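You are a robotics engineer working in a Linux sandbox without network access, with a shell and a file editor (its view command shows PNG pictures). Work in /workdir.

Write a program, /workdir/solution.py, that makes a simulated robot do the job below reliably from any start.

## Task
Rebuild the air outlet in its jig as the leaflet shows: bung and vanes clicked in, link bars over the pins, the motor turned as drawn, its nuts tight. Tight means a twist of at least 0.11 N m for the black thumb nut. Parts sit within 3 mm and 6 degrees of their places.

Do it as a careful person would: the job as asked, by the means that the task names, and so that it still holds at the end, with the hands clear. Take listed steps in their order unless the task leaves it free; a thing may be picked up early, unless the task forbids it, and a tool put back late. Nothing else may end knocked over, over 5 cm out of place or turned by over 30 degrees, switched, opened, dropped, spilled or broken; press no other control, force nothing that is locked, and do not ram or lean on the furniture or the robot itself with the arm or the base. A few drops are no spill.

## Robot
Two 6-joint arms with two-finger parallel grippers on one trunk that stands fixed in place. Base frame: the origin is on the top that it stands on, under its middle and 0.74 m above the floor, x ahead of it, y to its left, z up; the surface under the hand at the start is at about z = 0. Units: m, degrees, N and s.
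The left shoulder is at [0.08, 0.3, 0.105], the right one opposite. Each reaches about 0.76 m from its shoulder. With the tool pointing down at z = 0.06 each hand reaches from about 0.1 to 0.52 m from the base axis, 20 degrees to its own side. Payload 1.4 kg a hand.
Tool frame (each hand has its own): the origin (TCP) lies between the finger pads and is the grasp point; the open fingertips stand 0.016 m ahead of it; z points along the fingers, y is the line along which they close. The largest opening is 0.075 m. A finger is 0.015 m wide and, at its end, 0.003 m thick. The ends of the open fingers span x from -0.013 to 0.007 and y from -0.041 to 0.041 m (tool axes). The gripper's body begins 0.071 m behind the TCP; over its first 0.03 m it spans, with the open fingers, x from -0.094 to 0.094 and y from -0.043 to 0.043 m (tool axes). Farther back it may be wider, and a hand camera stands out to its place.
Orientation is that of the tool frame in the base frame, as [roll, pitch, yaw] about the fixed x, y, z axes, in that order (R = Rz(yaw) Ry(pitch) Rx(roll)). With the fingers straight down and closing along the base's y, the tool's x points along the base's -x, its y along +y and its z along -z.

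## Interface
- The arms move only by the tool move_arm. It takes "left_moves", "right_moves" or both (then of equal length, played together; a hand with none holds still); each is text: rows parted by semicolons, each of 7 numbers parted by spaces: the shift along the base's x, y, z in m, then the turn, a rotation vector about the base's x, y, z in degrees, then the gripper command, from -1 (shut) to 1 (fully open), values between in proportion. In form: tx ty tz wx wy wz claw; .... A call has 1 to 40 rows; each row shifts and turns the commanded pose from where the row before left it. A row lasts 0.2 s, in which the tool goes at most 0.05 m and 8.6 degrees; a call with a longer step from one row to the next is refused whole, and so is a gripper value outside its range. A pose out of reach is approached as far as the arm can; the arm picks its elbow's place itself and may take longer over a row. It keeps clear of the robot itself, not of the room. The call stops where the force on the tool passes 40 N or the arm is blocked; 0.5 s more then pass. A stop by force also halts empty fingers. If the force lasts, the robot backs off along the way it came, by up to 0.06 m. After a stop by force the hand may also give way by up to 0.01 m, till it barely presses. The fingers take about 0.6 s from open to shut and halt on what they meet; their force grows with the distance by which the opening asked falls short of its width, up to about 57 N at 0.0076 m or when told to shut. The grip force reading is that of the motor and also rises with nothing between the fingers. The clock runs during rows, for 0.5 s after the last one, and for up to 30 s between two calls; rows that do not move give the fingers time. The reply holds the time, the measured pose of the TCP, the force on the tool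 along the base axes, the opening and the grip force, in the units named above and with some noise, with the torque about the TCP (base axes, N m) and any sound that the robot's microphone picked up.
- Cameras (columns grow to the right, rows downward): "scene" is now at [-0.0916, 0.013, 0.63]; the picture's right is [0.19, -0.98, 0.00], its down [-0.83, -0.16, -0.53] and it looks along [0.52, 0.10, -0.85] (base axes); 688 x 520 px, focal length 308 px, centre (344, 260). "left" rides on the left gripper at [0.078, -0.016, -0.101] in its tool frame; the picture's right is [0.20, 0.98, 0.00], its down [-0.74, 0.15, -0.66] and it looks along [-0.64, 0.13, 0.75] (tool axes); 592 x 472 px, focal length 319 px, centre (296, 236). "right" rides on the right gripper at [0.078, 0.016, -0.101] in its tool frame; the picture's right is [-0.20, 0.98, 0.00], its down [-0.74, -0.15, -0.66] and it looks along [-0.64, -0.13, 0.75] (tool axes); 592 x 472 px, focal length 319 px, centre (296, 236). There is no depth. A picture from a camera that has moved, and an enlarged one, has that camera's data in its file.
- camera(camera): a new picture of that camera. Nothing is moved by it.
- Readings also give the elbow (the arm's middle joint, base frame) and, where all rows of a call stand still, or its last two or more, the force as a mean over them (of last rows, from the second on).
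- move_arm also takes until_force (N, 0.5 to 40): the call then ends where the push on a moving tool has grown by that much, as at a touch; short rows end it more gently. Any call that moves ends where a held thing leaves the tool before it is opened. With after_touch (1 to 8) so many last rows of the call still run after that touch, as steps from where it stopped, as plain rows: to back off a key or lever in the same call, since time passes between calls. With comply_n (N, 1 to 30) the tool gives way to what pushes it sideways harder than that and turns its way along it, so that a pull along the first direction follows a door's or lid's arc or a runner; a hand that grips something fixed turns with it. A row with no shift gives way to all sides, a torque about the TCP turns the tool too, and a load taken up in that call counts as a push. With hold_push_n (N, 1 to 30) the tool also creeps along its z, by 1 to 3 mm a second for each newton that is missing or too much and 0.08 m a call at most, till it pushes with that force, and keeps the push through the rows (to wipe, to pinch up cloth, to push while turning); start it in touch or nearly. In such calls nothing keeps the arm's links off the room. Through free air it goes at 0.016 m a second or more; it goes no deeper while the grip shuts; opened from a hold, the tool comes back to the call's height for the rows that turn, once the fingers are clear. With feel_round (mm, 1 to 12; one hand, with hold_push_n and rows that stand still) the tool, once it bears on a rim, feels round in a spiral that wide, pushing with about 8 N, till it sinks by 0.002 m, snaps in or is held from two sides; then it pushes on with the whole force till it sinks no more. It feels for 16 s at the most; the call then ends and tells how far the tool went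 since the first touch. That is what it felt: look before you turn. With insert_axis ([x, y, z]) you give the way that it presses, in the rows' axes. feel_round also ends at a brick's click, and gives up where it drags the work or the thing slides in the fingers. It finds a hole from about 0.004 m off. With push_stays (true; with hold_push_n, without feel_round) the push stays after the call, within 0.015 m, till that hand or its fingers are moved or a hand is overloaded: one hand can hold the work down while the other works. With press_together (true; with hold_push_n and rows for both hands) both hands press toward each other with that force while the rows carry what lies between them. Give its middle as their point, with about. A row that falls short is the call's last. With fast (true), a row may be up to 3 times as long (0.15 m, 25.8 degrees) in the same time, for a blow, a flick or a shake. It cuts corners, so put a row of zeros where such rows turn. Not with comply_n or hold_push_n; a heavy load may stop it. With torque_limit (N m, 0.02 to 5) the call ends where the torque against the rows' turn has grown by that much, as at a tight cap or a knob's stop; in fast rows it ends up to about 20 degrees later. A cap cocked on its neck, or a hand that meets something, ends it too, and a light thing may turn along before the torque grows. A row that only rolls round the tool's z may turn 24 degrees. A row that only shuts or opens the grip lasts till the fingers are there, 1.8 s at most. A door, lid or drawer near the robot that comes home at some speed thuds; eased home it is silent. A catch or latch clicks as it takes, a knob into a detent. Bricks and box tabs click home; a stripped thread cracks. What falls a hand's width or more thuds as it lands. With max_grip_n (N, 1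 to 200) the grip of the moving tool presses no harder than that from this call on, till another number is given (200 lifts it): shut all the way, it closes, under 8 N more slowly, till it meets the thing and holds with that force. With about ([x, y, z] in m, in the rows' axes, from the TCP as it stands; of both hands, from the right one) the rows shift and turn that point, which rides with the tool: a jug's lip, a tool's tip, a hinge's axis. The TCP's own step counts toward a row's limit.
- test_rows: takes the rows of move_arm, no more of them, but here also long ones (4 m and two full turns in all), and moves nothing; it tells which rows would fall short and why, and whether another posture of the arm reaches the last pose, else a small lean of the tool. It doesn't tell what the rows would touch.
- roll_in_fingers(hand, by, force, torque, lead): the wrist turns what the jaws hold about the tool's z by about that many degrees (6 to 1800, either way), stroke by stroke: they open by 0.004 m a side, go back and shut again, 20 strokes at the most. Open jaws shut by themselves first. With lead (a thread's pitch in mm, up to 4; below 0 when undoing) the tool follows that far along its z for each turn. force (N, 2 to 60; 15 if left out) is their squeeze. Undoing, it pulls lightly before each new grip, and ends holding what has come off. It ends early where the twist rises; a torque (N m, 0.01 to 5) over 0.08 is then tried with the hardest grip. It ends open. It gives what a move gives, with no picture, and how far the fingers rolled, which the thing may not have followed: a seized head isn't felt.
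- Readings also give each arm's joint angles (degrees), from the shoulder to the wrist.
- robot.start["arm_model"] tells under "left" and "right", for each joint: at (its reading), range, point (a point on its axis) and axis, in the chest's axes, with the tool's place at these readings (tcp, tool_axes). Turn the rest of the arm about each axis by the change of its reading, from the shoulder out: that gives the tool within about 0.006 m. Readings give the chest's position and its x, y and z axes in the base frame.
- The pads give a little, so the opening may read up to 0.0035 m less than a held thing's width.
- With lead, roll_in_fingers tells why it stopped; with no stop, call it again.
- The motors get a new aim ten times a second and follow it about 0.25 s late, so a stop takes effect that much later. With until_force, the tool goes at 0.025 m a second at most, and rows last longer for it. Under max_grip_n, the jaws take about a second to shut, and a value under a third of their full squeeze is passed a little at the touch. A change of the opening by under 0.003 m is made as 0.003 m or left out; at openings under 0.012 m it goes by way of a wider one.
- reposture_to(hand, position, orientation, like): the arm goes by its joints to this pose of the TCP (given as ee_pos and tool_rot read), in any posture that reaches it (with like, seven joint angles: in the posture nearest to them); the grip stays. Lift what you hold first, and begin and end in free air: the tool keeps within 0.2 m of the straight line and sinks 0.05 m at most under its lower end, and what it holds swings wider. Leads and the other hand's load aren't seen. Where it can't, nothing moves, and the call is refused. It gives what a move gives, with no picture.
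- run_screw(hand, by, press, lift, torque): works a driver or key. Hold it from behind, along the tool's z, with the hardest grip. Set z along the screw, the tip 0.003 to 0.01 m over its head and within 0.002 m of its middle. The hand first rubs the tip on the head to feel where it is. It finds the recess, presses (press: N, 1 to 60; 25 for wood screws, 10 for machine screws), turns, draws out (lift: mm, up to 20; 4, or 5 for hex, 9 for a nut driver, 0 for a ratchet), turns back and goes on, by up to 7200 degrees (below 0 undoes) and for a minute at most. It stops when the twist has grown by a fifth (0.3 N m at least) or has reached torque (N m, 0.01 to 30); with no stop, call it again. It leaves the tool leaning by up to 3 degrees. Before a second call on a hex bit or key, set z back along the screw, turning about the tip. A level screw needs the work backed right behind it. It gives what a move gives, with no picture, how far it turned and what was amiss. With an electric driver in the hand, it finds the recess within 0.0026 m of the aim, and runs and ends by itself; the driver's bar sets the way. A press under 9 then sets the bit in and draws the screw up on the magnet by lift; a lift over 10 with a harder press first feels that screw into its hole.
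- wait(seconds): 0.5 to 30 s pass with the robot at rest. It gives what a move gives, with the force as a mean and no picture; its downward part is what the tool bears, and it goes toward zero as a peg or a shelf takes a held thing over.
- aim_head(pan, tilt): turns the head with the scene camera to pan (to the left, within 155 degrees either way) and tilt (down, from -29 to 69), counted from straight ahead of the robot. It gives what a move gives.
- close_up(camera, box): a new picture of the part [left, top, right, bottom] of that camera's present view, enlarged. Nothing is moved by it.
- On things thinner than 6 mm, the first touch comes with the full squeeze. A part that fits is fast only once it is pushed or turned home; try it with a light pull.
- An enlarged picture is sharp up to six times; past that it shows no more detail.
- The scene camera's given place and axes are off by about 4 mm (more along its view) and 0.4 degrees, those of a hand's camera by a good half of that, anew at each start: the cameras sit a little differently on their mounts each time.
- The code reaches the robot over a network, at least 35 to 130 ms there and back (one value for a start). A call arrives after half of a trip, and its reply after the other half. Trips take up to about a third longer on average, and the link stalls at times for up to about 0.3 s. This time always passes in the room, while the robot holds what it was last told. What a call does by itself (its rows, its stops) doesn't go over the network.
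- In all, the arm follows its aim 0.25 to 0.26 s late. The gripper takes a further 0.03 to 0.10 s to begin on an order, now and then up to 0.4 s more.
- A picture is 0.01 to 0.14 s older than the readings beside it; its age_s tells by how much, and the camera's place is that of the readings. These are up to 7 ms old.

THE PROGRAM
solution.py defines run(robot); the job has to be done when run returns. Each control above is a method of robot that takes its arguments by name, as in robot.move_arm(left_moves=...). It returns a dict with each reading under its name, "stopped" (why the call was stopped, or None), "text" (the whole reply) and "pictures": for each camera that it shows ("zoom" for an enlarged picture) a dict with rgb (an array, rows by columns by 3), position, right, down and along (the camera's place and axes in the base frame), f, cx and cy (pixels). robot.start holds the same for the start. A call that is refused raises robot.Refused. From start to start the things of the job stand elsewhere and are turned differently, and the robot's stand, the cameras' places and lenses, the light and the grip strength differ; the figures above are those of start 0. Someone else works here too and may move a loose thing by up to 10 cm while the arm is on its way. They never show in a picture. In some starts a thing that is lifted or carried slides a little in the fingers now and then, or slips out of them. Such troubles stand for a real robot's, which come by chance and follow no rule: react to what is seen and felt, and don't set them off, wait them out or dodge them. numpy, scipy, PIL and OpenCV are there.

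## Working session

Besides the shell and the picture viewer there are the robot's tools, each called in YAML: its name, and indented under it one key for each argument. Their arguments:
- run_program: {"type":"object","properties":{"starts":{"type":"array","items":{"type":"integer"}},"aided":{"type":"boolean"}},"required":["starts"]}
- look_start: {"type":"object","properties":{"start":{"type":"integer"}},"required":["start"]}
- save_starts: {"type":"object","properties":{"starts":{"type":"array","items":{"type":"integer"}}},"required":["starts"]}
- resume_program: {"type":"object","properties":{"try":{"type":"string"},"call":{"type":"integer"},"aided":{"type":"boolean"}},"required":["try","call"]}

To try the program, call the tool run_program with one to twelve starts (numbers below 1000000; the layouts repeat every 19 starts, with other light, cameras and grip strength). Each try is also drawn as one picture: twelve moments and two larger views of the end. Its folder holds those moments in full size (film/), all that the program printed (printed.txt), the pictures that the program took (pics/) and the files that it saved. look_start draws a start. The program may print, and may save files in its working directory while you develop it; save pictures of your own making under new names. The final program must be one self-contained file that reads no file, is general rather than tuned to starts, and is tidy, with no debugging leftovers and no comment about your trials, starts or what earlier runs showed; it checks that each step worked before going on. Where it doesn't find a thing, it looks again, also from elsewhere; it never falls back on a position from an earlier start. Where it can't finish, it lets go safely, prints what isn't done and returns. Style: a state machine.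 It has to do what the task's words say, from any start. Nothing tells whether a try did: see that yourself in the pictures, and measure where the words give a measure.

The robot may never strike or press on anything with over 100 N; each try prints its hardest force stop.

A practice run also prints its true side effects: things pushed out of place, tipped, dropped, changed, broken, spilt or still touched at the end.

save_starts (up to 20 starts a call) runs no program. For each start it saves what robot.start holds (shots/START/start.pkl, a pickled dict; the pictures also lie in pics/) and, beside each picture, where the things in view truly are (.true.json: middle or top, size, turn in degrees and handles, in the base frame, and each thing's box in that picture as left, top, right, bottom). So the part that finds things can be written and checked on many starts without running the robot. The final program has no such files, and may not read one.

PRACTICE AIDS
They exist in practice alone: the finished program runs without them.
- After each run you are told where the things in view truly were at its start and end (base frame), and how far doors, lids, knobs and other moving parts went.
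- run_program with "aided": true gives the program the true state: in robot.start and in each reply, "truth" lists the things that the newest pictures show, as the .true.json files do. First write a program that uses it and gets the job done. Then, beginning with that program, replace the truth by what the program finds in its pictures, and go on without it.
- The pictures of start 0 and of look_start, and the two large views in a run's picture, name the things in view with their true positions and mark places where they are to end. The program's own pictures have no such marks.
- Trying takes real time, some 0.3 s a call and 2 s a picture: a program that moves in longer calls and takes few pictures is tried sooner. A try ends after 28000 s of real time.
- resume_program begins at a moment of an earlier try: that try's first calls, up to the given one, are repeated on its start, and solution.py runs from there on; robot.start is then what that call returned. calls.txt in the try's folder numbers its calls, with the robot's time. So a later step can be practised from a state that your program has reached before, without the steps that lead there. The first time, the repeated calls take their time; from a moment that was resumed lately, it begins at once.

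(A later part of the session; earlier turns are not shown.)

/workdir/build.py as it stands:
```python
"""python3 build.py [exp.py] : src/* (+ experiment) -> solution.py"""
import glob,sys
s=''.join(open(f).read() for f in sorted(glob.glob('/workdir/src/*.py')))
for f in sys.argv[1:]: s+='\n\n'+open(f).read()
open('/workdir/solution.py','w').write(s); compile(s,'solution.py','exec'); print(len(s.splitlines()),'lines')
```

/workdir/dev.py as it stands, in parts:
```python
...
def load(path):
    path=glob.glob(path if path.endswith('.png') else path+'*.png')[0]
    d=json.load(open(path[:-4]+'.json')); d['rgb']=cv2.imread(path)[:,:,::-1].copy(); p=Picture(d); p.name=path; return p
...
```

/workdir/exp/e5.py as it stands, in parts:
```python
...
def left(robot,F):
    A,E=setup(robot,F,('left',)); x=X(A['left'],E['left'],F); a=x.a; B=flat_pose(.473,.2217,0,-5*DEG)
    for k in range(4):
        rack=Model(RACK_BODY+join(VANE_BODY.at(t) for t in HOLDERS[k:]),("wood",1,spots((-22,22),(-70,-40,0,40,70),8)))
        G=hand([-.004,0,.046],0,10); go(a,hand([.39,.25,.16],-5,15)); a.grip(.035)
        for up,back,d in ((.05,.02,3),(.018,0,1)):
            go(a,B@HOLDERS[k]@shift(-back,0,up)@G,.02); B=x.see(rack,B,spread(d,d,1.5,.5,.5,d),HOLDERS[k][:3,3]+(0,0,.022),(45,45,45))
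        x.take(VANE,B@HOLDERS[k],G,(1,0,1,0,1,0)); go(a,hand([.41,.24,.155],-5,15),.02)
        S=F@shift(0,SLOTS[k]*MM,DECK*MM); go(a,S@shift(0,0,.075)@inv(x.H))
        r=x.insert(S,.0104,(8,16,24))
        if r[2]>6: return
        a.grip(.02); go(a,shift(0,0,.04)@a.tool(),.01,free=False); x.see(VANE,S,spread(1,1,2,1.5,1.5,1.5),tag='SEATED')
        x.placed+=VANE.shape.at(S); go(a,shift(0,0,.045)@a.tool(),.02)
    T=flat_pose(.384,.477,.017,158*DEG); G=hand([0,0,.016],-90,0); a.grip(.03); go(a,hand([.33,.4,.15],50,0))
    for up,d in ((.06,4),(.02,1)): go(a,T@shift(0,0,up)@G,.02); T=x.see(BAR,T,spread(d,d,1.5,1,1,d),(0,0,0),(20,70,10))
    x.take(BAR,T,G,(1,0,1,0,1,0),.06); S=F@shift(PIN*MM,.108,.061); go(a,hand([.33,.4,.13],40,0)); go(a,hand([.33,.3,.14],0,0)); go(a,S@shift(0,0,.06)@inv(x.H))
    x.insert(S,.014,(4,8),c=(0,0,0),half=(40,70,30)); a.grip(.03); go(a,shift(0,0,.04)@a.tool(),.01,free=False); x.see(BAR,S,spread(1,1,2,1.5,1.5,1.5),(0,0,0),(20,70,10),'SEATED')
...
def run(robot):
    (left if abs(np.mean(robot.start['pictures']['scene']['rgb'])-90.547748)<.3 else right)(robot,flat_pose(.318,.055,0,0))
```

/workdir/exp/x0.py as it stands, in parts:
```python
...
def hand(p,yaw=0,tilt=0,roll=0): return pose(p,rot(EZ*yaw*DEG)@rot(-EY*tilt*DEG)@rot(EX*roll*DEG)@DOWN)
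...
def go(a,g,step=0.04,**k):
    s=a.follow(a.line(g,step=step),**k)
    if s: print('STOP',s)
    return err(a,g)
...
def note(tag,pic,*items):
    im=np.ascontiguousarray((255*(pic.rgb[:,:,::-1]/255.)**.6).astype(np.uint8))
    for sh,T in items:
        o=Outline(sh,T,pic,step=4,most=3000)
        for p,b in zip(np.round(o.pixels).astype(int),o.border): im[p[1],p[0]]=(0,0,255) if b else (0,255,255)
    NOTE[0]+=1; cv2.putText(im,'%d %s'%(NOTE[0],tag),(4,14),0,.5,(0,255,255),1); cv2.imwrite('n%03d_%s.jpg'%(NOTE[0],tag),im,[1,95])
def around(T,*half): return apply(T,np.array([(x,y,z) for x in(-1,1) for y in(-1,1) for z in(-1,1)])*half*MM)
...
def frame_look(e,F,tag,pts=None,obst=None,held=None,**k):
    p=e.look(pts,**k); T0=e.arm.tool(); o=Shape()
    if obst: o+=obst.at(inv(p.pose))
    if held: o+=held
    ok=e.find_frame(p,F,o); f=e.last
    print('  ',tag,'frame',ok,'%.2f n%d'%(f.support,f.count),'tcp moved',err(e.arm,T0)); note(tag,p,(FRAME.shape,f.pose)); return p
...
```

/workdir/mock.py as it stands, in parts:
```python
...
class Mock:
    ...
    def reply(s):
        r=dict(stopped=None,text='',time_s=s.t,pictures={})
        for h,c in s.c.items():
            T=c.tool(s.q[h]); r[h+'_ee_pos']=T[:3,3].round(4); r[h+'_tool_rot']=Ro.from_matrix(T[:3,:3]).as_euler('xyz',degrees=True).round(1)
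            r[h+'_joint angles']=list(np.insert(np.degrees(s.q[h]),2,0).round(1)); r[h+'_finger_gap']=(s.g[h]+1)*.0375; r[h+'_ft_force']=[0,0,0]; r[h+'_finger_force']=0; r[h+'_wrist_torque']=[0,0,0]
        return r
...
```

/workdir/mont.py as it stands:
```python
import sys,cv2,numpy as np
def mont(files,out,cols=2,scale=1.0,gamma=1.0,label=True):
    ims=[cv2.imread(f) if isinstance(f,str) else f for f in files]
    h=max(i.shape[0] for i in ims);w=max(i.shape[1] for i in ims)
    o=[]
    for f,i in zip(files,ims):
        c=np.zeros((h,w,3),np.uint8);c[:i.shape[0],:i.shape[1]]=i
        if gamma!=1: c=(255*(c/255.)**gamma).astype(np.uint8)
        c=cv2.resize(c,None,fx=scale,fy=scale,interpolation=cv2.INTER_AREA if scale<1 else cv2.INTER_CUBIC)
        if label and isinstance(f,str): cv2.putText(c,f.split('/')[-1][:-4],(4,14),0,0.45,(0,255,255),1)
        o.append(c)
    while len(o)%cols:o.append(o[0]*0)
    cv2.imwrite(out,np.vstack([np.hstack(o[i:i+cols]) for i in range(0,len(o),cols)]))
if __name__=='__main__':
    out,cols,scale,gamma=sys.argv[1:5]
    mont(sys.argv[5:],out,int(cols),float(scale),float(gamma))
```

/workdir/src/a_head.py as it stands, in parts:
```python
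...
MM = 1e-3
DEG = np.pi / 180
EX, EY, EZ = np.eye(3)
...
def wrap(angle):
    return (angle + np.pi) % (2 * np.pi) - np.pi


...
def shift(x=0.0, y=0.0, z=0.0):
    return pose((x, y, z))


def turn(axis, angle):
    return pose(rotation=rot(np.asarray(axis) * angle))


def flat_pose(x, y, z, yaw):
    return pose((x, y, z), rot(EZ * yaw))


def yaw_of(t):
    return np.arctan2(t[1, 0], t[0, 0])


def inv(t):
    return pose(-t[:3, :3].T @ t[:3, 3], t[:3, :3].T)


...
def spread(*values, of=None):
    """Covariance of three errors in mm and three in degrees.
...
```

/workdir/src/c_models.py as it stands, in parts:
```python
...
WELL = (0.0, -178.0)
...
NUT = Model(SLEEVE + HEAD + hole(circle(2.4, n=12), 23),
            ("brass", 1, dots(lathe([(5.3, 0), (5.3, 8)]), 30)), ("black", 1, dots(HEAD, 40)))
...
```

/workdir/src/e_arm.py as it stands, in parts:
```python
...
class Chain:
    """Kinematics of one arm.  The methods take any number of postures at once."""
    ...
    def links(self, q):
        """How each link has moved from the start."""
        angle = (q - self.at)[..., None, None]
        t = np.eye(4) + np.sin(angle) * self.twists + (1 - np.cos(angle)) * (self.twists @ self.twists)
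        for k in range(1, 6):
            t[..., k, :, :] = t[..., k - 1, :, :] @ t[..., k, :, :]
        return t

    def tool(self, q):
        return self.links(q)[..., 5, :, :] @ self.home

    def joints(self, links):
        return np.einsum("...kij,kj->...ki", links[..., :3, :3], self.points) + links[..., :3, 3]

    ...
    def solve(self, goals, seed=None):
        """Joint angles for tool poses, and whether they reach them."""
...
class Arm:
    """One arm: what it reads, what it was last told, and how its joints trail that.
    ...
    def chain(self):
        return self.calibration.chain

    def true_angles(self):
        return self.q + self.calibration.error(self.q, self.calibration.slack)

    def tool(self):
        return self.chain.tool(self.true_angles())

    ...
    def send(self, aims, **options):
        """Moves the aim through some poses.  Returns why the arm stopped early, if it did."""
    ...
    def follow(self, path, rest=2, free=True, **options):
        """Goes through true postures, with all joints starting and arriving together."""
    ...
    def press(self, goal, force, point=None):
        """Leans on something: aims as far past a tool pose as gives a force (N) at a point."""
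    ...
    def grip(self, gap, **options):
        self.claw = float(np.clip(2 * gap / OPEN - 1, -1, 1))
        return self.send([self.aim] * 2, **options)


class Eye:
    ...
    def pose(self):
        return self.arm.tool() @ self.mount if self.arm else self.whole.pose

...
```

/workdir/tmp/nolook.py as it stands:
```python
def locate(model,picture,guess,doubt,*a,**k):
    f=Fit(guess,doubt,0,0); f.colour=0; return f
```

run_program:
  starts: [0,19]

```text
start 0: the program ran to its end; ended at 162 s after 113 calls; force stops 0; side effects: w outlet vane3 is still touched; picture: runs/014_start0/film.png
truly, at the start (base frame, m): link bar middle [0.384, 0.477, 0.021], turned -112.0 degrees; link bar middle [0.43, 0.459, 0.021], turned -112.0 degrees; swing motor middle [0.371, -0.34, 0.019], turned -14.0 degrees; air vane middle [0.475, 0.282, 0.042], turned -95.0 degrees; air vane middle [0.471, 0.242, 0.042], turned -95.0 degrees; air vane middle [0.467, 0.202, 0.042], turned -95.0 degrees; air vane middle [0.464, 0.162, 0.042], turned -95.0 degrees; air vane middle [0.434, -0.113, 0.042], turned -96.0 degrees; air vane middle [0.43, -0.153, 0.042], turned -96.0 degrees; air vane middle [0.426, -0.193, 0.042], turned -96.0 degrees; air vane middle [0.422, -0.233, 0.042], turned -96.0 degrees; black thumb nut middle [0.236, -0.189, 0.009], turned -10.0 degrees; black thumb nut middle [0.506, -0.105, 0.009], turned 124.0 degrees; drain bung middle [0.521, -0.312, 0.013], turned 178.0 degrees; motor board middle [0.402, -0.36, 0.01], turned -90.0 degrees; vane board middle [0.473, 0.222, 0.01], turned -95.0 degrees
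truly, at the end (base frame, m): link bar middle [0.384, 0.477, 0.021], turned -112.0 degrees; link bar middle [0.43, 0.459, 0.021], turned -112.0 degrees; swing motor middle [0.371, -0.34, 0.019], turned -14.0 degrees; air vane middle [0.314, 0.22, 0.044], turned -90.0 degrees; air vane middle [0.314, 0.182, 0.044], turned -90.0 degrees; air vane middle [0.314, 0.144, 0.044], turned -90.0 degrees; air vane middle [0.318, 0.108, 0.054], turned -90.0 degrees; air vane middle [0.434, -0.113, 0.042], turned -96.0 degrees; air vane middle [0.43, -0.153, 0.042], turned -96.0 degrees; air vane middle [0.426, -0.193, 0.042], turned -96.0 degrees; air vane middle [0.422, -0.233, 0.042], turned -96.0 degrees; black thumb nut middle [0.236, -0.189, 0.009], turned -10.0 degrees; black thumb nut middle [0.506, -0.105, 0.009], turned 124.0 degrees; drain bung middle [0.521, -0.312, 0.013], turned 178.0 degrees; outlet frame middle [0.318, 0.055, 0.022], turned -90.0 degrees; motor board middle [0.402, -0.36, 0.01], turned -90.0 degrees
.  ] [0.08 0.04 0.11 0.05 0.12 0.05]
 gap 0.0023 57.2 [-1.    0.37  0.33  0.    0.05  0.05]
   hover frame True 0.99 n123 tcp moved [-0.16  0.64 -0.17  0.02  0.08  0.12]
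   held 0.91 0.21 [-0.9  -0.03 -0.63 -0.16  0.3   0.02] [0.38 0.1  0.47 0.18 0.35 0.27]
   hover frame True 1.00 n107 tcp moved [-0.2  -0.18 -0.17 -0.02  0.04  0.  ]
   held 0.92 0.22 [ 0.06  0.05 -0.06  0.01 -0.11  0.08] [0.39 0.09 0.47 0.17 0.35 0.27]
    hover [ 0.55  0.13 13.13 -0.02 -0.03  0.13] [-0.14 -0.32 -0.28] 0.0023 []
    in [ 0.06  0.47  1.23 -0.03 -0.07  0.12] [-0.41 -0.04  2.7 ] 0.0023 []
    push 8 [-0.03  0.52  0.85  0.   -0.01  0.12] [ 0.2 -1.  10.4] 0.0023 []
    push 16 [-0.23  0.64 -0.37  0.04  0.06  0.12] [-0.5 -0.9 17.8] 0.0023 ['heard: snap']
['stopped', 'text', 'time_s', 'chest position', 'chest axes', 'head pan, tilt', 'heard', 'pictures']
    unload [ 0.19  0.18 -0.66 -0.08 -0.05  0.11] [ 0.  -0.1  5.7] 0.0023 []
   hover frame True 0.98 n86 tcp moved [ 0.03 -0.38  0.27 -0.09 -0.05 -0.01]
   held 0.91 0.22 [ 0.11  0.21 -0.    0.22 -0.05  0.08] [0.37 0.1  0.46 0.17 0.34 0.26]
    seen [ 0.35 -0.05 -0.33  0.04 -0.04  0.12] [ 0.  -0.1  5.7] 0.0023 []
 SEATED 0.93 0.15 [ 0.3  -0.38 -0.23  0.06 -0.07  0.04] [0.42 0.09 0.67 0.13 0.31 0.14]
 see 0.82 0.86 [-0.21  0.52  0.21 -0.03  0.11 -0.01] [0.11 0.07 0.17 0.06 0.14 0.06]
 see 0.83 0.92 [-0.09 -0.65 -0.02  0.08  0.03 -0.05] [0.09 0.06 0.13 0.06 0.13 0.06]
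 gap 0.0023 57.1 [-0.26 -0.23  2.39 -0.14 -0.13 -0.03]
   hover frame True 0.98 n109 tcp moved [-1.12 -0.5   0.27  0.02  0.05 -0.26]
   held 0.82 0.20 [-3.1  -0.29 -1.33  0.15  2.56 -0.02] [0.43 0.09 0.52 0.18 0.43 0.25]
   hover frame True 0.97 n113 tcp moved [ 0.41  0.86 -0.12  0.1   0.02  0.08]
   held 0.87 0.19 [ 0.11  0.01 -0.26  0.05 -0.23 -0.06] [0.43 0.09 0.5  0.17 0.42 0.24]
    hover [ 2.38  1.35 14.95  0.16 -0.5   0.12] [0.92 1.52 6.88] 0.0023 []
    in [ 2.17  1.06 14.3   0.02 -0.53  0.11] [ 0.85  0.38 16.7 ] 0.0023 []
    push 8 [ 1.76  1.26 14.14 -0.47 -1.24  0.1 ] [-0.4  0.8 19.9] 0.0023 []
    push 16 [-0.19  2.63  9.74 -0.43 -1.17  0.1 ] [-1.2  1.2 25.6] 0.0023 []
    push 24 [-1.22  3.65  7.93 -0.42 -1.27  0.12] [-0.5  0.2 33.2] 0.0023 []
    unload [ 2.3   1.19 13.64 -1.32 -2.58  0.12] [-0.4  0.9  6.9] 0.0023 []
   hover frame True 0.99 n107 tcp moved [ 0.07 -0.2   0.15 -0.14 -0.01  0.11]
   held 0.89 0.20 [ 0.36  0.16 -0.44  0.17 -1.03 -0.01] [0.44 0.09 0.52 0.17 0.54 0.23]
    seen [ 2.68  0.99 13.73 -1.36 -3.4   0.3 ] [-0.4  0.9  6.9] 0.0023 []

start 19: the program ran to its end; ended at 244 s after 75 calls; force stops 0; side effects: none; picture: runs/014_start19/film.png
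truly, at the start (base frame, m): link bar middle [0.384, 0.477, 0.021], turned -112.0 degrees; link bar middle [0.43, 0.459, 0.021], turned -112.0 degrees; swing motor middle [0.371, -0.34, 0.019], turned -14.0 degrees; air vane middle [0.475, 0.282, 0.042], turned -95.0 degrees; air vane middle [0.471, 0.242, 0.042], turned -95.0 degrees; air vane middle [0.467, 0.202, 0.042], turned -95.0 degrees; air vane middle [0.464, 0.162, 0.042], turned -95.0 degrees; air vane middle [0.434, -0.113, 0.042], turned -96.0 degrees; air vane middle [0.43, -0.153, 0.042], turned -96.0 degrees; air vane middle [0.426, -0.193, 0.042], turned -96.0 degrees; air vane middle [0.422, -0.233, 0.042], turned -96.0 degrees; black thumb nut middle [0.236, -0.189, 0.009], turned -10.0 degrees; black thumb nut middle [0.506, -0.105, 0.009], turned 124.0 degrees; drain bung middle [0.521, -0.312, 0.013], turned 178.0 degrees; motor board middle [0.402, -0.36, 0.01], turned -90.0 degrees; vane board middle [0.473, 0.222, 0.01], turned -95.0 degrees
truly, at the end (base frame, m): link bar middle [0.384, 0.477, 0.021], turned -112.0 degrees; link bar middle [0.43, 0.459, 0.021], turned -112.0 degrees; swing motor middle [0.318, -0.126, 0.021], turned -90.0 degrees; air vane middle [0.475, 0.282, 0.042], turned -95.0 degrees; air vane middle [0.471, 0.242, 0.042], turned -95.0 degrees; air vane middle [0.467, 0.202, 0.042], turned -95.0 degrees; air vane middle [0.464, 0.162, 0.042], turned -95.0 degrees; air vane middle [0.434, -0.113, 0.042], turned -96.0 degrees; air vane middle [0.43, -0.153, 0.042], turned -96.0 degrees; air vane middle [0.426, -0.193, 0.042], turned -96.0 degrees; air vane middle [0.422, -0.233, 0.042], turned -96.0 degrees; black thumb nut middle [0.291, -0.123, 0.038],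 turned -144.0 degrees; black thumb nut middle [0.506, -0.105, 0.009], turned 124.0 degrees; drain bung middle [0.521, -0.312, 0.013], turned 178.0 degrees; vane board middle [0.432, -0.173, 0.01], turned -96.0 degrees; outlet frame middle [0.318, 0.055, 0.022], turned -90.0 degrees
0.4  0.37 1.68]
 see 0.83 0.37 [ 1.2  -0.12  2.28 -0.49  2.46 -0.47] [0.2  0.19 0.37 0.52 0.49 1.53]
 gap 0.0168 56.9 [-1.12  1.12 -0.84 -0.13 -0.05  0.84]
   hover frame True 0.99 n142 tcp moved [ 0.28  0.23 -0.07  0.03 -0.05  0.04]
   held 0.94 0.06 [ 0.57 -0.18 -0.43 -0.12 -0.68  0.06] [0.39 0.3  0.62 0.66 1.1  0.68]
   hover frame True 0.99 n150 tcp moved [ 0.06 -0.18 -0.07  0.02  0.06 -0.09]
   held 0.97 0.07 [ 0.28 -0.04 -0.46 -0.01 -1.22  0.02] [0.39 0.3  0.61 0.66 1.06 0.68]
    hover [ 0.26 -0.28 15.17 -0.11  0.15  0.18] [ 2.36 -1.27 -0.14] 0.0168 []
    in [ 0.3  -0.52  3.25 -0.43  0.16 -0.18] [-0.92 -3.25  6.6 ] 0.0168 []
    push 4 [ 0.29 -0.3   2.58 -0.18  0.18 -0.17] [ 0.4 -1.9  9.2] 0.0168 []
    unload [-0.09 -0.35  2.97 -0.12  0.4  -0.16] [ 2.5 -0.1  2.7] 0.0168 []
   hover frame True 0.96 n134 tcp moved [-0.25  0.77  0.2   0.07  0.06  0.1 ]
   held 0.84 0.06 [ 0.33 -0.05  0.17 -0.1  -0.69 -0.01] [0.41 0.3  0.61 0.66 1.09 0.68]
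    seen [-0.47 -0.14  3.37 -0.36  1.05 -0.03] [ 2.5 -0.1  2.7] 0.0168 []
 RELEASED 1.00 0.01 [-0.24 -0.59 -3.14  0.23 -2.03 -0.09] [0.48 0.34 1.01 0.96 0.8  0.99]
 again 0.96 0.40 [ 1.21 -0.1   1.22  0.12  0.46 -0.03] [0.49 0.29 0.86 0.78 0.76 0.99]
roll 31.19999999999999 the arm has no room for the strokes [  -2.85   -3.2    22.51 -125.6  -128.5     2.18] [4.3 1.8 0.4] 0.0172 ['fingers rolled: 63.0', 'strokes: 4', 'stopped: the arm has no room for the strokes']
 rolled 0.93 0.45 [-2.19 -0.07 -1.92  1.53 -1.19  0.  ] [0.32 0.55 0.79 0.79 0.85 0.99]
roll 25.30000000000001 the arm has no room for the strokes [  -1.18   -4.98   21.62 -126.04 -126.91    1.61] [1.8 2.1 1. ] 0.0174 ['fingers rolled: 3.0', 'strokes: 3', 'stopped: the arm has no room for the strokes']
 rolled 0.93 0.29 [-0.75 -0.92 -1.64  1.7  -0.87  0.02] [0.31 0.54 0.79 0.79 0.81 0.99]
roll 35.400000000000006 the arm has no room for the strokes [  -1.8    -4.34   22.05 -125.95 -124.87    1.69] [3.  1.8 1. ] 0.0174 ['fingers rolled: 3.0', 'strokes: 3', 'stopped: the arm has no room for the strokes']
 rolled 0.88 0.35 [-1.15 -0.38 -1.73  1.55 -1.01 -0.02] [0.37 0.52 0.81 0.77 0.89 0.99]
roll 46.5 the arm has no room for the strokes [  -0.91   -4.47   22.25 -125.96 -123.39    1.06] [2.9 1.7 0.4] 0.0174 ['fingers rolled: 3.0', 'strokes: 3', 'stopped: the arm has no room for the strokes']
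 rolled 0.93 0.31 [-0.87 -0.35 -2.1   1.83 -0.56 -0.  ] [0.37 0.51 0.81 0.74 0.89 0.99]
 end 1.00 0.04 [-1.33 -0.68 -1.26  1.28 -0.88 -0.02] [0.33 0.47 0.99 0.76 0.87 0.99]
```

```bash
cd /workdir; grep -v 'frame True' runs/014_start19/printed.txt | head -16 | cut -c1-140; grep -v 'frame True' runs/014_start0/printed.txt | grep 'hover\| in \|SEAT' | cut -c1-100; cd runs/014_start19; ls n0*| tr '\n' ' '; python3 ../../mont.py ../../tmp/m.png 3 1 1 n010_held.jpg n013_SEATED.jpg n015_see.jpg n019_held.jpg n023_again.jpg n024_rolled.jpg; cd ../014_start0;  python3 ../../mont.py ../../tmp/a.png 3 1 1 n033_see.jpg n035_held.jpg n037_held.jpg
```

```text
mount True [ 76.66  15.57 -99.08]
 see 0.66 0.96 [-1.34  2.22  0.31  0.12 -0.03  0.07] [0.09 0.13 0.24 0.25 0.25 0.13]
 see 0.73 0.96 [ 0.18 -1.88 -0.18  0.29  0.16 -0.07] [0.09 0.14 0.19 0.23 0.22 0.14]
 gap 0.0334 57.0 [-0.43  0.54  1.96 -0.01 -0.28  0.03]
   held 0.72 0.74 [ 0.26 -0.81 -0.07 -0.59 -0.3   1.54] [0.15 0.23 0.29 0.38 0.4  0.32]
   held 0.79 0.76 [ 0.01 -0.06 -0.2   0.08  0.03  0.08] [0.15 0.23 0.28 0.37 0.38 0.3 ]
    hover [ 0.1  -0.15 16.74  0.04 -0.    0.01] [ 0.49 -0.04 -0.77] 0.0334 []
    in [ 0.18 -0.11  0.17 -0.    0.1   0.04] [ 0.19 -0.68  1.16] 0.0334 []
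    push 4 [-0.12 -0.25 -0.23 -0.04  0.18  0.04] [-0.1  0.   5.3] 0.0334 []
    push 8 [-0.2  -0.57 -0.61 -0.21  0.12  0.1 ] [-0.4 -0.5 10.5] 0.0334 []
    unload [-0.2  -0.57 -0.62 -0.21  0.12  0.1 ] [-2.1 -1.1  3.8] 0.0334 []
   held 0.56 0.77 [-0.11  0.03  0.01 -0.05  0.21 -0.14] [0.18 0.3  0.33 0.44 0.44 0.36]
    seen [ 0.04  0.19 -0.47 -0.22  0.32 -0.14] [-2.1 -1.1  3.8] 0.0334 []
 SEATED 0.67 0.82 [-0.54  0.7  -0.   -0.23 -0.15  0.35] [0.19 0.29 0.44 0.48 0.47 0.26]
 see 0.89 0.50 [-0.76  0.5  -2.91  0.68 -2.27  0.21] [0.3  0.14 0.46 0.4  0.37 1.68]
 see 0.83 0.37 [ 1.2  -0.12  2.28 -0.49  2.46 -0.47] [0.2  0.19 0.37 0.52 0.49 1.53]
    hover [-0.33 -0.   14.12  0.19  0.11 -0.  ] [-0.16 -0.62  1.15] 0.0023 []
    in [-1.25 -0.08  2.9   0.17  0.42 -0.02] [ 0.1  -0.26  5.89] 0.0023 []
 SEATED 0.88 0.04 [-0.16 -0.08 -0.63  0.17  0.07 -0.1 ] [0.38 0.08 0.6  0.12 0.28 0.14]
    hover [-0.16  0.41 13.45 -0.02 -0.15  0.08] [-0.32  0.05  1.65] 0.0023 []
    in [0.09 0.38 1.14 0.08 0.1  0.08] [-0.16  0.11  3.73] 0.0023 []
 SEATED 0.91 0.19 [-0.19 -0.01 -0.39  0.13 -0.02 -0.11] [0.41 0.09 0.62 0.13 0.29 0.15]
    hover [ 0.55  0.13 13.13 -0.02 -0.03  0.13] [-0.14 -0.32 -0.28] 0.0023 []
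    in [ 0.06  0.47  1.23 -0.03 -0.07  0.12] [-0.41 -0.04  2.7 ] 0.0023 []
 SEATED 0.93 0.15 [ 0.3  -0.38 -0.23  0.06 -0.07  0.04] [0.42 0.09 0.67 0.13 0.31 0.14]
    hover [ 2.38  1.35 14.95  0.16 -0.5   0.12] [0.92 1.52 6.88] 0.0023 []
    in [ 2.17  1.06 14.3   0.02 -0.53  0.11] [ 0.85  0.38 16.7 ] 0.0023 []
n001_right.jpg n002_right.jpg n003_right.jpg n004_right.jpg n005_see.jpg n006_see.jpg n007_hover.jpg n008_held.jpg n009_hover.jpg n010_held.jpg n011_hover.jpg n012_held.jpg n013_SEATED.jpg n014_see.jpg n015_see.jpg n016_hover.jpg n017_held.jpg n018_hover.jpg n019_held.jpg n020_hover.jpg n021_held.jpg n022_RELEASED.jpg n023_again.jpg n024_rolled.jpg n025_rolled.jpg n026_rolled.jpg n027_rolled.jpg n028_end.jpg 
```

View /workdir/tmp/m.png

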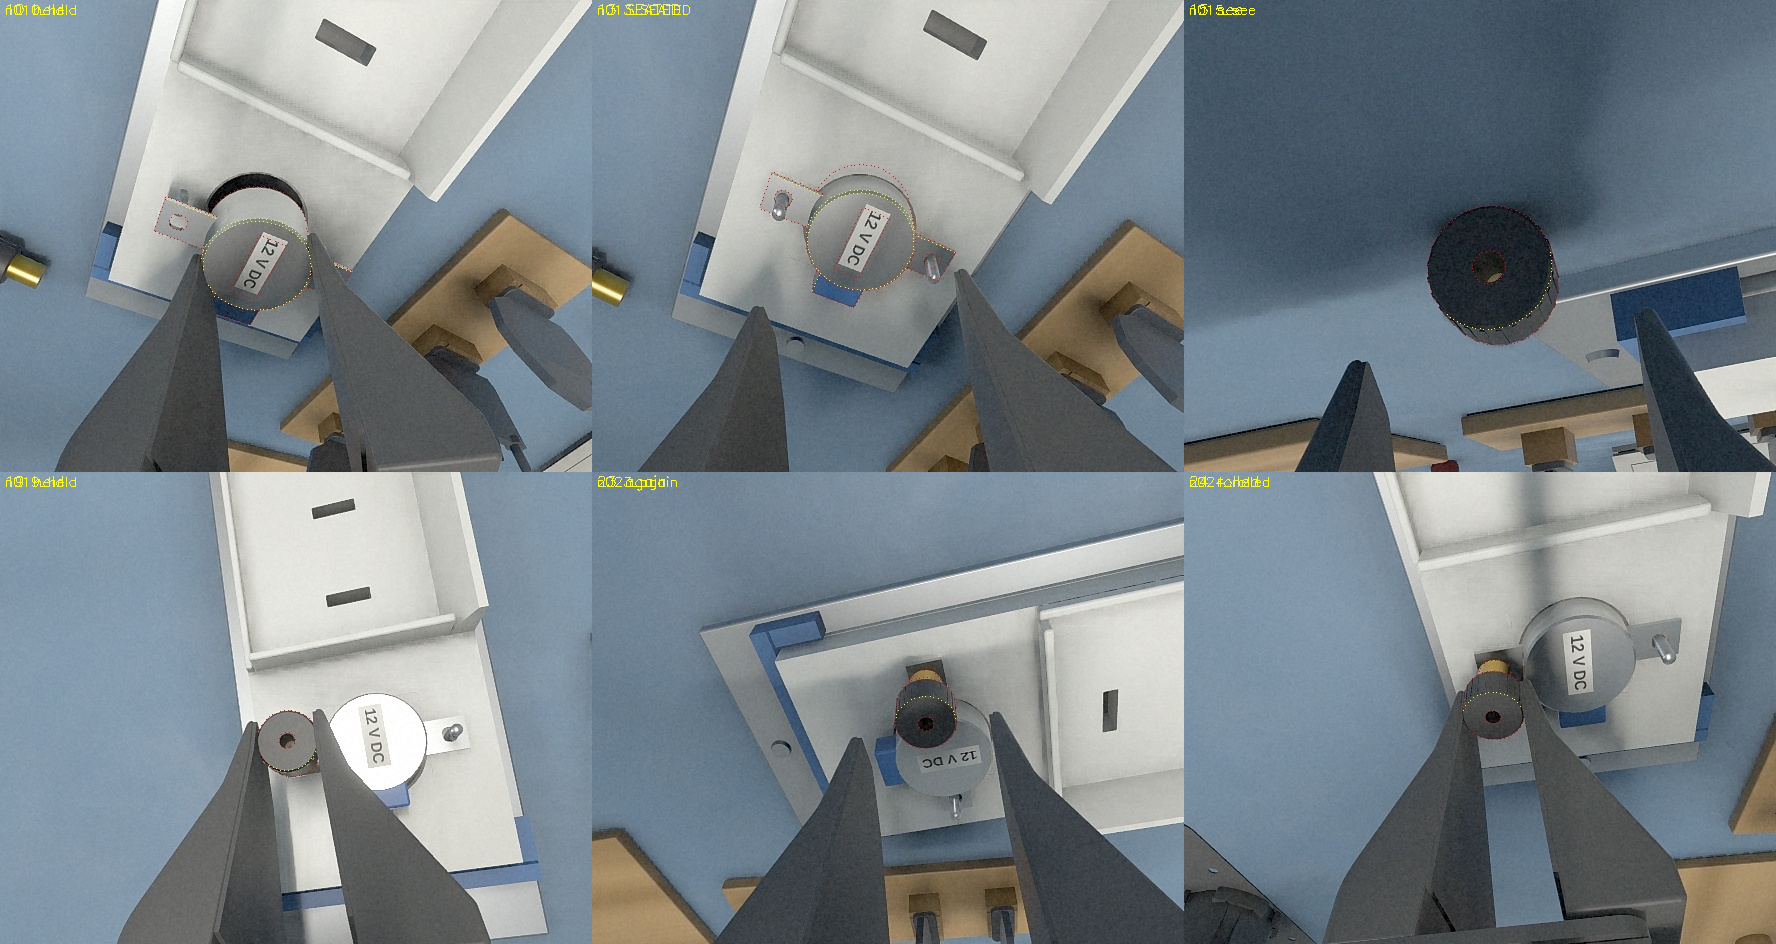

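View /workdir/tmp/a.png

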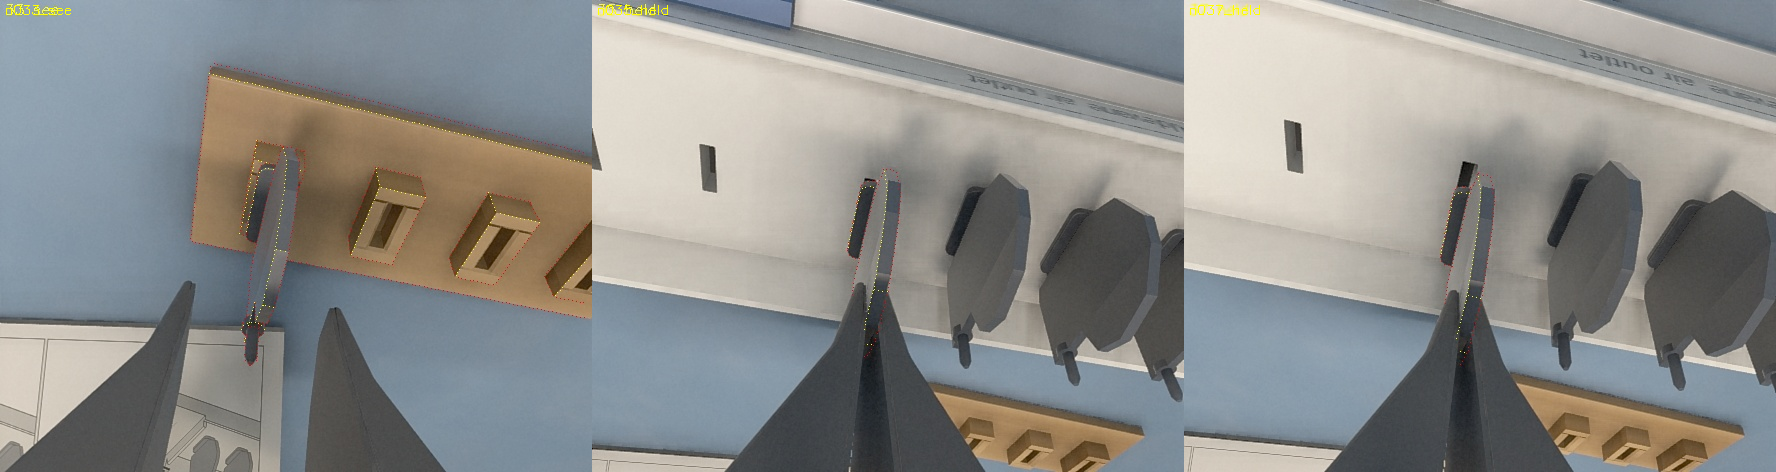

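```bash
cd /workdir
grep -n roll runs/014_start19/calls.txt | head -3; cat > solution.py <<'E'
def run(robot):
    print(list(robot.start)); 
    def show(r): print([l for l in r['text'].split('\n') if not l.startswith(('left','chest','head','right_elbow'))])
    show(robot.start)
    for by in (90,90,180,-180,360):
        print(by); show(robot.roll_in_fingers(hand='right',by=by,force=15))
E
sed -n 62,68p runs/014_start19/calls.txt
```

```text
64:64 132.6 s roll_in_fingers
66:66 157.9 s roll_in_fingers
68:68 193.3 s roll_in_fingers
62 99.4 s close_up
63 101.4 s move_arm
64 132.6 s roll_in_fingers
65 132.6 s close_up
66 157.9 s roll_in_fingers
67 158.0 s close_up
68 193.3 s roll_in_fingers
```

resume_program:
  try: "014_start19"
  call: 63

```text
start 19: the program ran to its end; ended at 280 s after 5 calls; force stops 0; side effects: w outlet motor is still touched; picture: runs/015_start19/film.png
truly, at the start (base frame, m): link bar middle [0.384, 0.477, 0.021], turned -112.0 degrees; link bar middle [0.43, 0.459, 0.021], turned -112.0 degrees; swing motor middle [0.371, -0.34, 0.019], turned -14.0 degrees; air vane middle [0.475, 0.282, 0.042], turned -95.0 degrees; air vane middle [0.471, 0.242, 0.042], turned -95.0 degrees; air vane middle [0.467, 0.202, 0.042], turned -95.0 degrees; air vane middle [0.464, 0.162, 0.042], turned -95.0 degrees; air vane middle [0.434, -0.113, 0.042], turned -96.0 degrees; air vane middle [0.43, -0.153, 0.042], turned -96.0 degrees; air vane middle [0.426, -0.193, 0.042], turned -96.0 degrees; air vane middle [0.422, -0.233, 0.042], turned -96.0 degrees; black thumb nut middle [0.236, -0.189, 0.009], turned -10.0 degrees; black thumb nut middle [0.506, -0.105, 0.009], turned 124.0 degrees; drain bung middle [0.521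, -0.312, 0.013], turned 178.0 degrees; motor board middle [0.402, -0.36, 0.01], turned -90.0 degrees; vane board middle [0.473, 0.222, 0.01], turned -95.0 degrees
truly, at the end (base frame, m): link bar middle [0.384, 0.477, 0.021], turned -112.0 degrees; link bar middle [0.43, 0.459, 0.021], turned -112.0 degrees; swing motor middle [0.319, -0.127, 0.021], turned -90.0 degrees; air vane middle [0.475, 0.282, 0.042], turned -95.0 degrees; air vane middle [0.471, 0.242, 0.042], turned -95.0 degrees; air vane middle [0.467, 0.202, 0.042], turned -95.0 degrees; air vane middle [0.464, 0.162, 0.042], turned -95.0 degrees; air vane middle [0.434, -0.113, 0.042], turned -96.0 degrees; air vane middle [0.426, -0.193, 0.042], turned -96.0 degrees; air vane middle [0.422, -0.233, 0.042], turned -96.0 degrees; black thumb nut middle [0.291, -0.123, 0.038], turned 91.0 degrees; black thumb nut middle [0.506, -0.105, 0.009], turned 124.0 degrees; drain bung middle [0.521, -0.312, 0.013], turned 178.0 degrees; outlet frame middle [0.318, 0.055, 0.022], turned -90.0 degrees; vane board middle [0.432, -0.173, 0.01], turned -96.0 degrees; link board middle [0.407, 0.468, 0.009], turned -112.0 degrees
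_force', 'right_joint angles', 'right_elbow', "right joints allow a turn about the tool's z of", 'chest position', 'chest axes', 'pictures', 'arm_model']
['time_s: 101.4', 'right_ee_pos: [0.2956, -0.128, 0.0572]', 'right_tool_rot: [-178.4, -1.2, -179.3]', 'right_ft_force: [-0.8, 0.2, 1.2]', 'right_mean force: [-0.32, 1.15, 1.81]', 'right_wrist_torque: [-0.03, 0.05, -0.06]', 'right_finger_gap: 0.0347', 'right_finger_force: 0.0', 'right_joint angles: [32.0, 15.8, 0.0, 102.3, 63.7, 90.7, 31.3]', "right joints allow a turn about the tool's z of: [90.0, -160.0]"]
90
['time_s: 131.8', 'right_ee_pos: [0.2914, -0.1328, 0.0477]', 'right_tool_rot: [-177.1, 2.6, 91.5]', 'right_ft_force: [1.9, 0.5, 0.3]', 'right_wrist_torque: [0.02, -0.05, -0.01]', 'right_finger_gap: 0.0172', 'right_finger_force: 15.2', 'right_joint angles: [28.5, 4.3, 0.0, 117.7, 61.9, 91.0, 117.2]', 'fingers rolled: 63.0', 'strokes: 4', 'stopped: the arm has no room for the strokes']
90
['time_s: 176.4', 'right_ee_pos: [0.2908, -0.1353, 0.0475]', 'right_tool_rot: [-177.0, 1.4, 90.1]', 'right_ft_force: [3.0, 0.7, 0.5]', 'right_wrist_torque: [-0.04, -0.02, 0.03]', 'right_finger_gap: 0.0168', 'right_finger_force: 10.0', 'right_joint angles: [27.5, 3.3, 0.0, 119.0, 61.0, 89.8, 117.4]', 'fingers rolled: 3.0', 'strokes: 3', 'stopped: the arm has no room for the strokes']
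180
['time_s: 212.1', 'right_ee_pos: [0.2914, -0.1347, 0.048]', 'right_tool_rot: [-174.5, 1.0, 89.4]', 'right_ft_force: [2.6, 0.3, 0.2]', 'right_wrist_torque: [-0.01, -0.01, 0.08]', 'right_finger_gap: 0.0168', 'right_finger_force: 12.9', 'right_joint angles: [26.6, 5.2, 0.0, 117.1, 63.1, 88.4, 117.2]', 'fingers rolled: 3.0', 'strokes: 3', 'stopped: the arm has no room for the strokes']
-180
['time_s: 219.9', 'right_ee_pos: [0.2921, -0.1211, 0.0507]', 'right_tool_rot: [176.4, -0.6, -93.1]', 'right_ft_force: [1.6, 1.3, 1.4]', 'right_mean force: [2.09, 1.67, 1.42]', 'right_wrist_torque: [0.02, -0.09, -0.04]', 'right_finger_gap: 0.0265', 'right_finger_force: 0.2', 'right_joint angles: [42.5, 16.1, 0.0, 103.5, 63.3, 87.9, -44.5]', 'fingers rolled: -180.0', 'strokes: 2']
360
['time_s: 279.9', 'right_ee_pos: [0.2682, -0.1164, 0.047]', 'right_tool_rot: [-172.4, -1.0, 93.0]', 'right_ft_force: [2.1, 2.1, 0.6]', 'right_mean force: [1.99, 1.93, 0.38]', 'right_wrist_torque: [0.06, 0.01, 0.0]', 'right_finger_gap: 0.0699', 'right_finger_force: 0.0', 'right_joint angles: [30.7, 4.4, 0.0, 118.7, 63.1, 85.6, 117.4]', 'fingers rolled: 294.0', 'strokes: 6']
```

```bash
cd /workdir; python3 - <<'E'
s=open('exp/e5.py').read()
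i=s.index("    for k in range(4):\n        t0="); j=s.index('def run(robot)')
s=s[:i]+'''    screw(x,N)
def screw(x,N):
    a=x.a; r=a.robot; a.robot=x.e.robot=None; pickle.dump((a.__dict__|{'calibration':a.calibration.__dict__|{'chain':a.chain.__dict__},'motors':0},x.e.mount,N,x.F),open('state.pkl','wb')); a.robot=x.e.robot=r
    S=x.F@shift(-.027,WELL[1]*MM,.0224); z=N[2,3]; b=37
    def at(w): return hand([S[0,3],S[1,3],z+.030],b+w,0)
    def arc(w0,w1,**k):
        ws=np.linspace(w0,w1,int(abs(w1-w0)/7.5)+2)[1:]; path,ok=a.chain.solve(np.array([at(w) for w in ws]),a.true_angles()); assert ok.all()
        return a.follow(path,**k)
    def tell(tag): print(tag,'t%.0f'%a.reply['time_s'],(a.tool()[:3,3]-S[:3,3])*1000,'w%.1f'%(wrap(yaw_of(a.tool())-np.pi)/DEG-b),a.force,a.reply['right_wrist_torque'],a.gap,a.reply['right_finger_force'],a.reply['stopped'],a.reply.get('heard'))
    a.grip(.030); arc(-b,90)
    for k in range(14):
        tell('ready'); a.grip(0,max_grip_n=20); z-=.0005
        st=arc(90,0,free=False,torque_limit=.1,rest=0); tell('  half')
        if not st: st=arc(0,-90,free=False,torque_limit=.1,rest=0); tell('  end')
        w=wrap(yaw_of(a.tool())-np.pi)/DEG-b
        if st:
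            for i in range(8):
                a.send([a.aim@turn(EZ,2*DEG)]); tell('    more')
            a.press(a.tool(),-EZ*1e-3)
        a.grip(.030); z+=.0005; arc(w,90); p=frame_look(x.e,x.F,'nut',around(S@shift(0,0,.01),40,40,30),x.placed+NUT.shape.at(N))
        f=locate(NUT,p,inv(p.pose)@flat_pose(S[0,3],S[1,3],z,0),spread(.3,.3,2,.5,.5,1)); z=(p.pose@f.pose)[2,3]; print('NUT %.2f z %.2f'%(f.support,z*1000)); note('nut',p,(NUT.shape,f.pose))
        if st and z<.0235: break
    go(a,shift(0,0,.04)@a.tool(),.01,free=False)
'''+s[j:]
open('exp/e5.py','w').write(s)
E
python3 build.py exp/x0.py exp/e5.py tmp/nolook.py; sed -i 's/<.3 else/<-1 else/' solution.py; python3 mock.py 0 2>&1| tail -3; python3 build.py exp/x0.py exp/e5.py
```

```text
1069 lines
    ws=np.linspace(w0,w1,int(abs(w1-w0)/7.5)+2)[1:]; path,ok=a.chain.solve(np.array([at(w) for w in ws]),a.true_angles()); assert ok.all()
                                                                                                                                  ~~~~~~^^
AssertionError
1065 lines
```

run_program:
  starts: [19]

```text
start 19: the program crashed; ended at 121 s after 71 calls; force stops 0; side effects: none; picture: runs/016_start19/film.png
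truly, at the start (base frame, m): link bar middle [0.384, 0.477, 0.021], turned -112.0 degrees; link bar middle [0.43, 0.459, 0.021], turned -112.0 degrees; swing motor middle [0.371, -0.34, 0.019], turned -14.0 degrees; air vane middle [0.475, 0.282, 0.042], turned -95.0 degrees; air vane middle [0.471, 0.242, 0.042], turned -95.0 degrees; air vane middle [0.467, 0.202, 0.042], turned -95.0 degrees; air vane middle [0.464, 0.162, 0.042], turned -95.0 degrees; air vane middle [0.434, -0.113, 0.042], turned -96.0 degrees; air vane middle [0.43, -0.153, 0.042], turned -96.0 degrees; air vane middle [0.426, -0.193, 0.042], turned -96.0 degrees; air vane middle [0.422, -0.233, 0.042], turned -96.0 degrees; black thumb nut middle [0.236, -0.189, 0.009], turned -10.0 degrees; black thumb nut middle [0.506, -0.105, 0.009], turned 124.0 degrees; drain bung middle [0.521, -0.312, 0.013], turned 178.0 degrees; motor board middle [0.402, -0.36, 0.01], turned -90.0 degrees; vane board middle [0.473, 0.222, 0.01], turned -95.0 degrees
truly, at the end (base frame, m): link bar middle [0.384, 0.477, 0.021], turned -112.0 degrees; link bar middle [0.43, 0.459, 0.021], turned -112.0 degrees; swing motor middle [0.318, -0.125, 0.021], turned -90.0 degrees; air vane middle [0.475, 0.282, 0.042], turned -95.0 degrees; air vane middle [0.471, 0.242, 0.042], turned -95.0 degrees; air vane middle [0.467, 0.202, 0.042], turned -95.0 degrees; air vane middle [0.464, 0.162, 0.042], turned -95.0 degrees; air vane middle [0.434, -0.113, 0.042], turned -96.0 degrees; air vane middle [0.43, -0.153, 0.042], turned -96.0 degrees; air vane middle [0.426, -0.193, 0.042], turned -96.0 degrees; black thumb nut middle [0.291, -0.123, 0.038], turned 91.0 degrees; black thumb nut middle [0.506, -0.105, 0.009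], turned 124.0 degrees; drain bung middle [0.521, -0.312, 0.013], turned 178.0 degrees; vane board middle [0.432, -0.173, 0.01], turned -96.0 degrees; outlet frame middle [0.318, 0.055, 0.022], turned -90.0 degrees; link board middle [0.407, 0.468, 0.009], turned -112.0 degrees
0.01 0.41 0.17 0.03]
   hover frame True 0.99 n155 tcp moved [-0.21  0.44 -0.06  0.03 -0.01  0.07]
   held 0.88 0.06 [ 0.93 -0.11 -0.76 -0.05 -1.5   0.03] [0.4  0.3  0.61 0.67 1.09 0.68]
   hover frame True 0.97 n148 tcp moved [-0.2   0.27 -0.03  0.02  0.08  0.02]
   held 0.85 0.07 [ 0.25 -0.05 -0.49 -0.   -0.95  0.01] [0.42 0.3  0.6  0.67 1.11 0.68]
    hover [-0.15  0.01 16.83  0.06  0.07 -0.22] [-2.97  1.17 -0.32] 0.0168 []
    in [-0.14 -0.07  3.35  0.26  0.13 -0.13] [-0.65 -1.71  5.02] 0.0168 []
    push 4 [-0.17 -0.4   2.35  0.15  0.15 -0.06] [-0.3 -4.   8.3] 0.0168 []
    unload [-0.77 -0.39  3.16  0.25  0.51 -0.04] [0.3 0.1 2.9] 0.0168 []
   hover frame True 0.94 n130 tcp moved [ 0.    0.2   0.24  0.04  0.02 -0.03]
   held 0.94 0.08 [ 0.2   0.05 -0.2   0.01 -0.79 -0.03] [0.42 0.3  0.61 0.67 1.13 0.68]
    seen [-0.62  0.25  3.32  0.22  0.84 -0.05] [0.3 0.1 2.9] 0.0168 []
 RELEASED 0.96 0.06 [-0.44 -0.77 -2.76  0.41 -1.92 -0.07] [0.49 0.34 0.97 0.92 0.78 0.99]
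 again 0.94 0.38 [1.39 0.02 1.12 0.16 0.47 0.01] [0.5  0.28 0.83 0.78 0.75 0.99]
ready t110 [-0.84  2.71 30.08] w89.9 [2.92 2.34 0.55] [-0.02, 0.01, -0.05] 0.0296 0.0 None None
  half t116 [ 0.7   1.18 30.84] w1.0 [-2.1 -3.7  0.2] [0.06, -0.04, 0.06] 0.017 16.0 None None
  end t120 [ 0.77 -0.12 30.16] w-88.6 [ 2.4  0.5 -0.3] [0.08, 0.01, 0.05] 0.017 16.6 None None
Traceback (most recent call last):
  File "solution.py", line 1065, in run
    (left if abs(np.mean(robot.start['pictures']['scene']['rgb'])-90.547748)<.3 else right)(robot,flat_pose(.318,.055,0,0))
    ~~~~~~~~~~~~~~~~~~~~~~~~~~~~~~~~~~~~~~~~~~~~~~~~~~~~~~~~~~~~~~~~~~~~~~~~~~~~~~~~~~~~~~~^^^^^^^^^^^^^^^^^^^^^^^^^^^^^^^^
  File "solution.py", line 1041, in right
    screw(x,N)
    ~~~~~^^^^^
  File "solution.py", line 1060, in screw
    a.grip(.030); z+=.0005; arc(w,90); p=frame_look(x.e,x.F,'nut',around(S@shift(0,0,.01),40,40,30),x.placed+NUT.shape.at(N))
                            ~~~^^^^^^
  File "solution.py", line 1047, in arc
    ws=np.linspace(w0,w1,int(abs(w1-w0)/7.5)+2)[1:]; path,ok=a.chain.solve(np.array([at(w) for w in ws]),a.true_angles()); assert ok.all()
                                                                                                                                  ~~~~~~^^
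AssertionError
```

```bash
cd /workdir; python3 - <<'E'
from dev import *
np.set_printoptions(precision=4)
st=pickle.load(open('shots/0/start.pkl','rb'))
for s in('left','right'):
    c=Chain(st,s); print(np.degrees(c.range).T,st['arm_model'][s].keys())
    L=c.links(np.zeros(6)); print(c.joints(L)); print(np.einsum('kij,kj->ki',L[:,:3,:3],c.axes)); print(c.tool(np.zeros(6)))
E
```

```text
[[-148.  -88.    2.  -88.    2. -118.]
 [ 173.  118.  175.   88.  178.  118.]] dict_keys(['at', 'range', 'point', 'axis', 'slides', 'tcp', 'tool_axes'])
[[ 0.06    0.3001  0.0643]
 [ 0.08    0.3001  0.1052]
 [ 0.0799  0.3001  0.3692]
 [ 0.02    0.3     0.6143]
 [-0.0195  0.3001  0.6882]
 [ 0.02    0.2648  0.6882]]
[[ 0.  0. -1.]
 [ 0.  1.  0.]
 [ 0.  1.  0.]
 [ 0.  1. -0.]
 [-1.  0.  0.]
 [-0.  1.  0.]]
[[ 1.      0.     -0.      0.064 ]
 [-0.     -0.0001 -1.      0.1337]
 [-0.      1.     -0.0001  0.6882]
 [ 0.      0.      0.      1.    ]]
[[-148.  -88.    2.  -88.    2. -118.]
 [ 173.  118.  175.   88.  178.  118.]] dict_keys(['at', 'range', 'point', 'axis', 'slides', 'tcp', 'tool_axes'])
[[ 0.06   -0.2999  0.0643]
 [ 0.08   -0.2998  0.1052]
 [ 0.08   -0.2999  0.3693]
 [ 0.02   -0.2999  0.6143]
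 [-0.0194 -0.2999  0.6883]
 [ 0.02   -0.2646  0.6883]]
[[ 0.      0.      1.    ]
 [ 0.      1.      0.    ]
 [ 0.      1.      0.    ]
 [ 0.      1.      0.    ]
 [ 1.     -0.      0.    ]
 [ 0.0001  1.      0.0001]]
[[ 1.      0.0001  0.0001  0.0641]
 [-0.0001  0.      1.     -0.1336]
 [ 0.0001 -1.      0.      0.6883]
 [ 0.      0.      0.      1.    ]]
```

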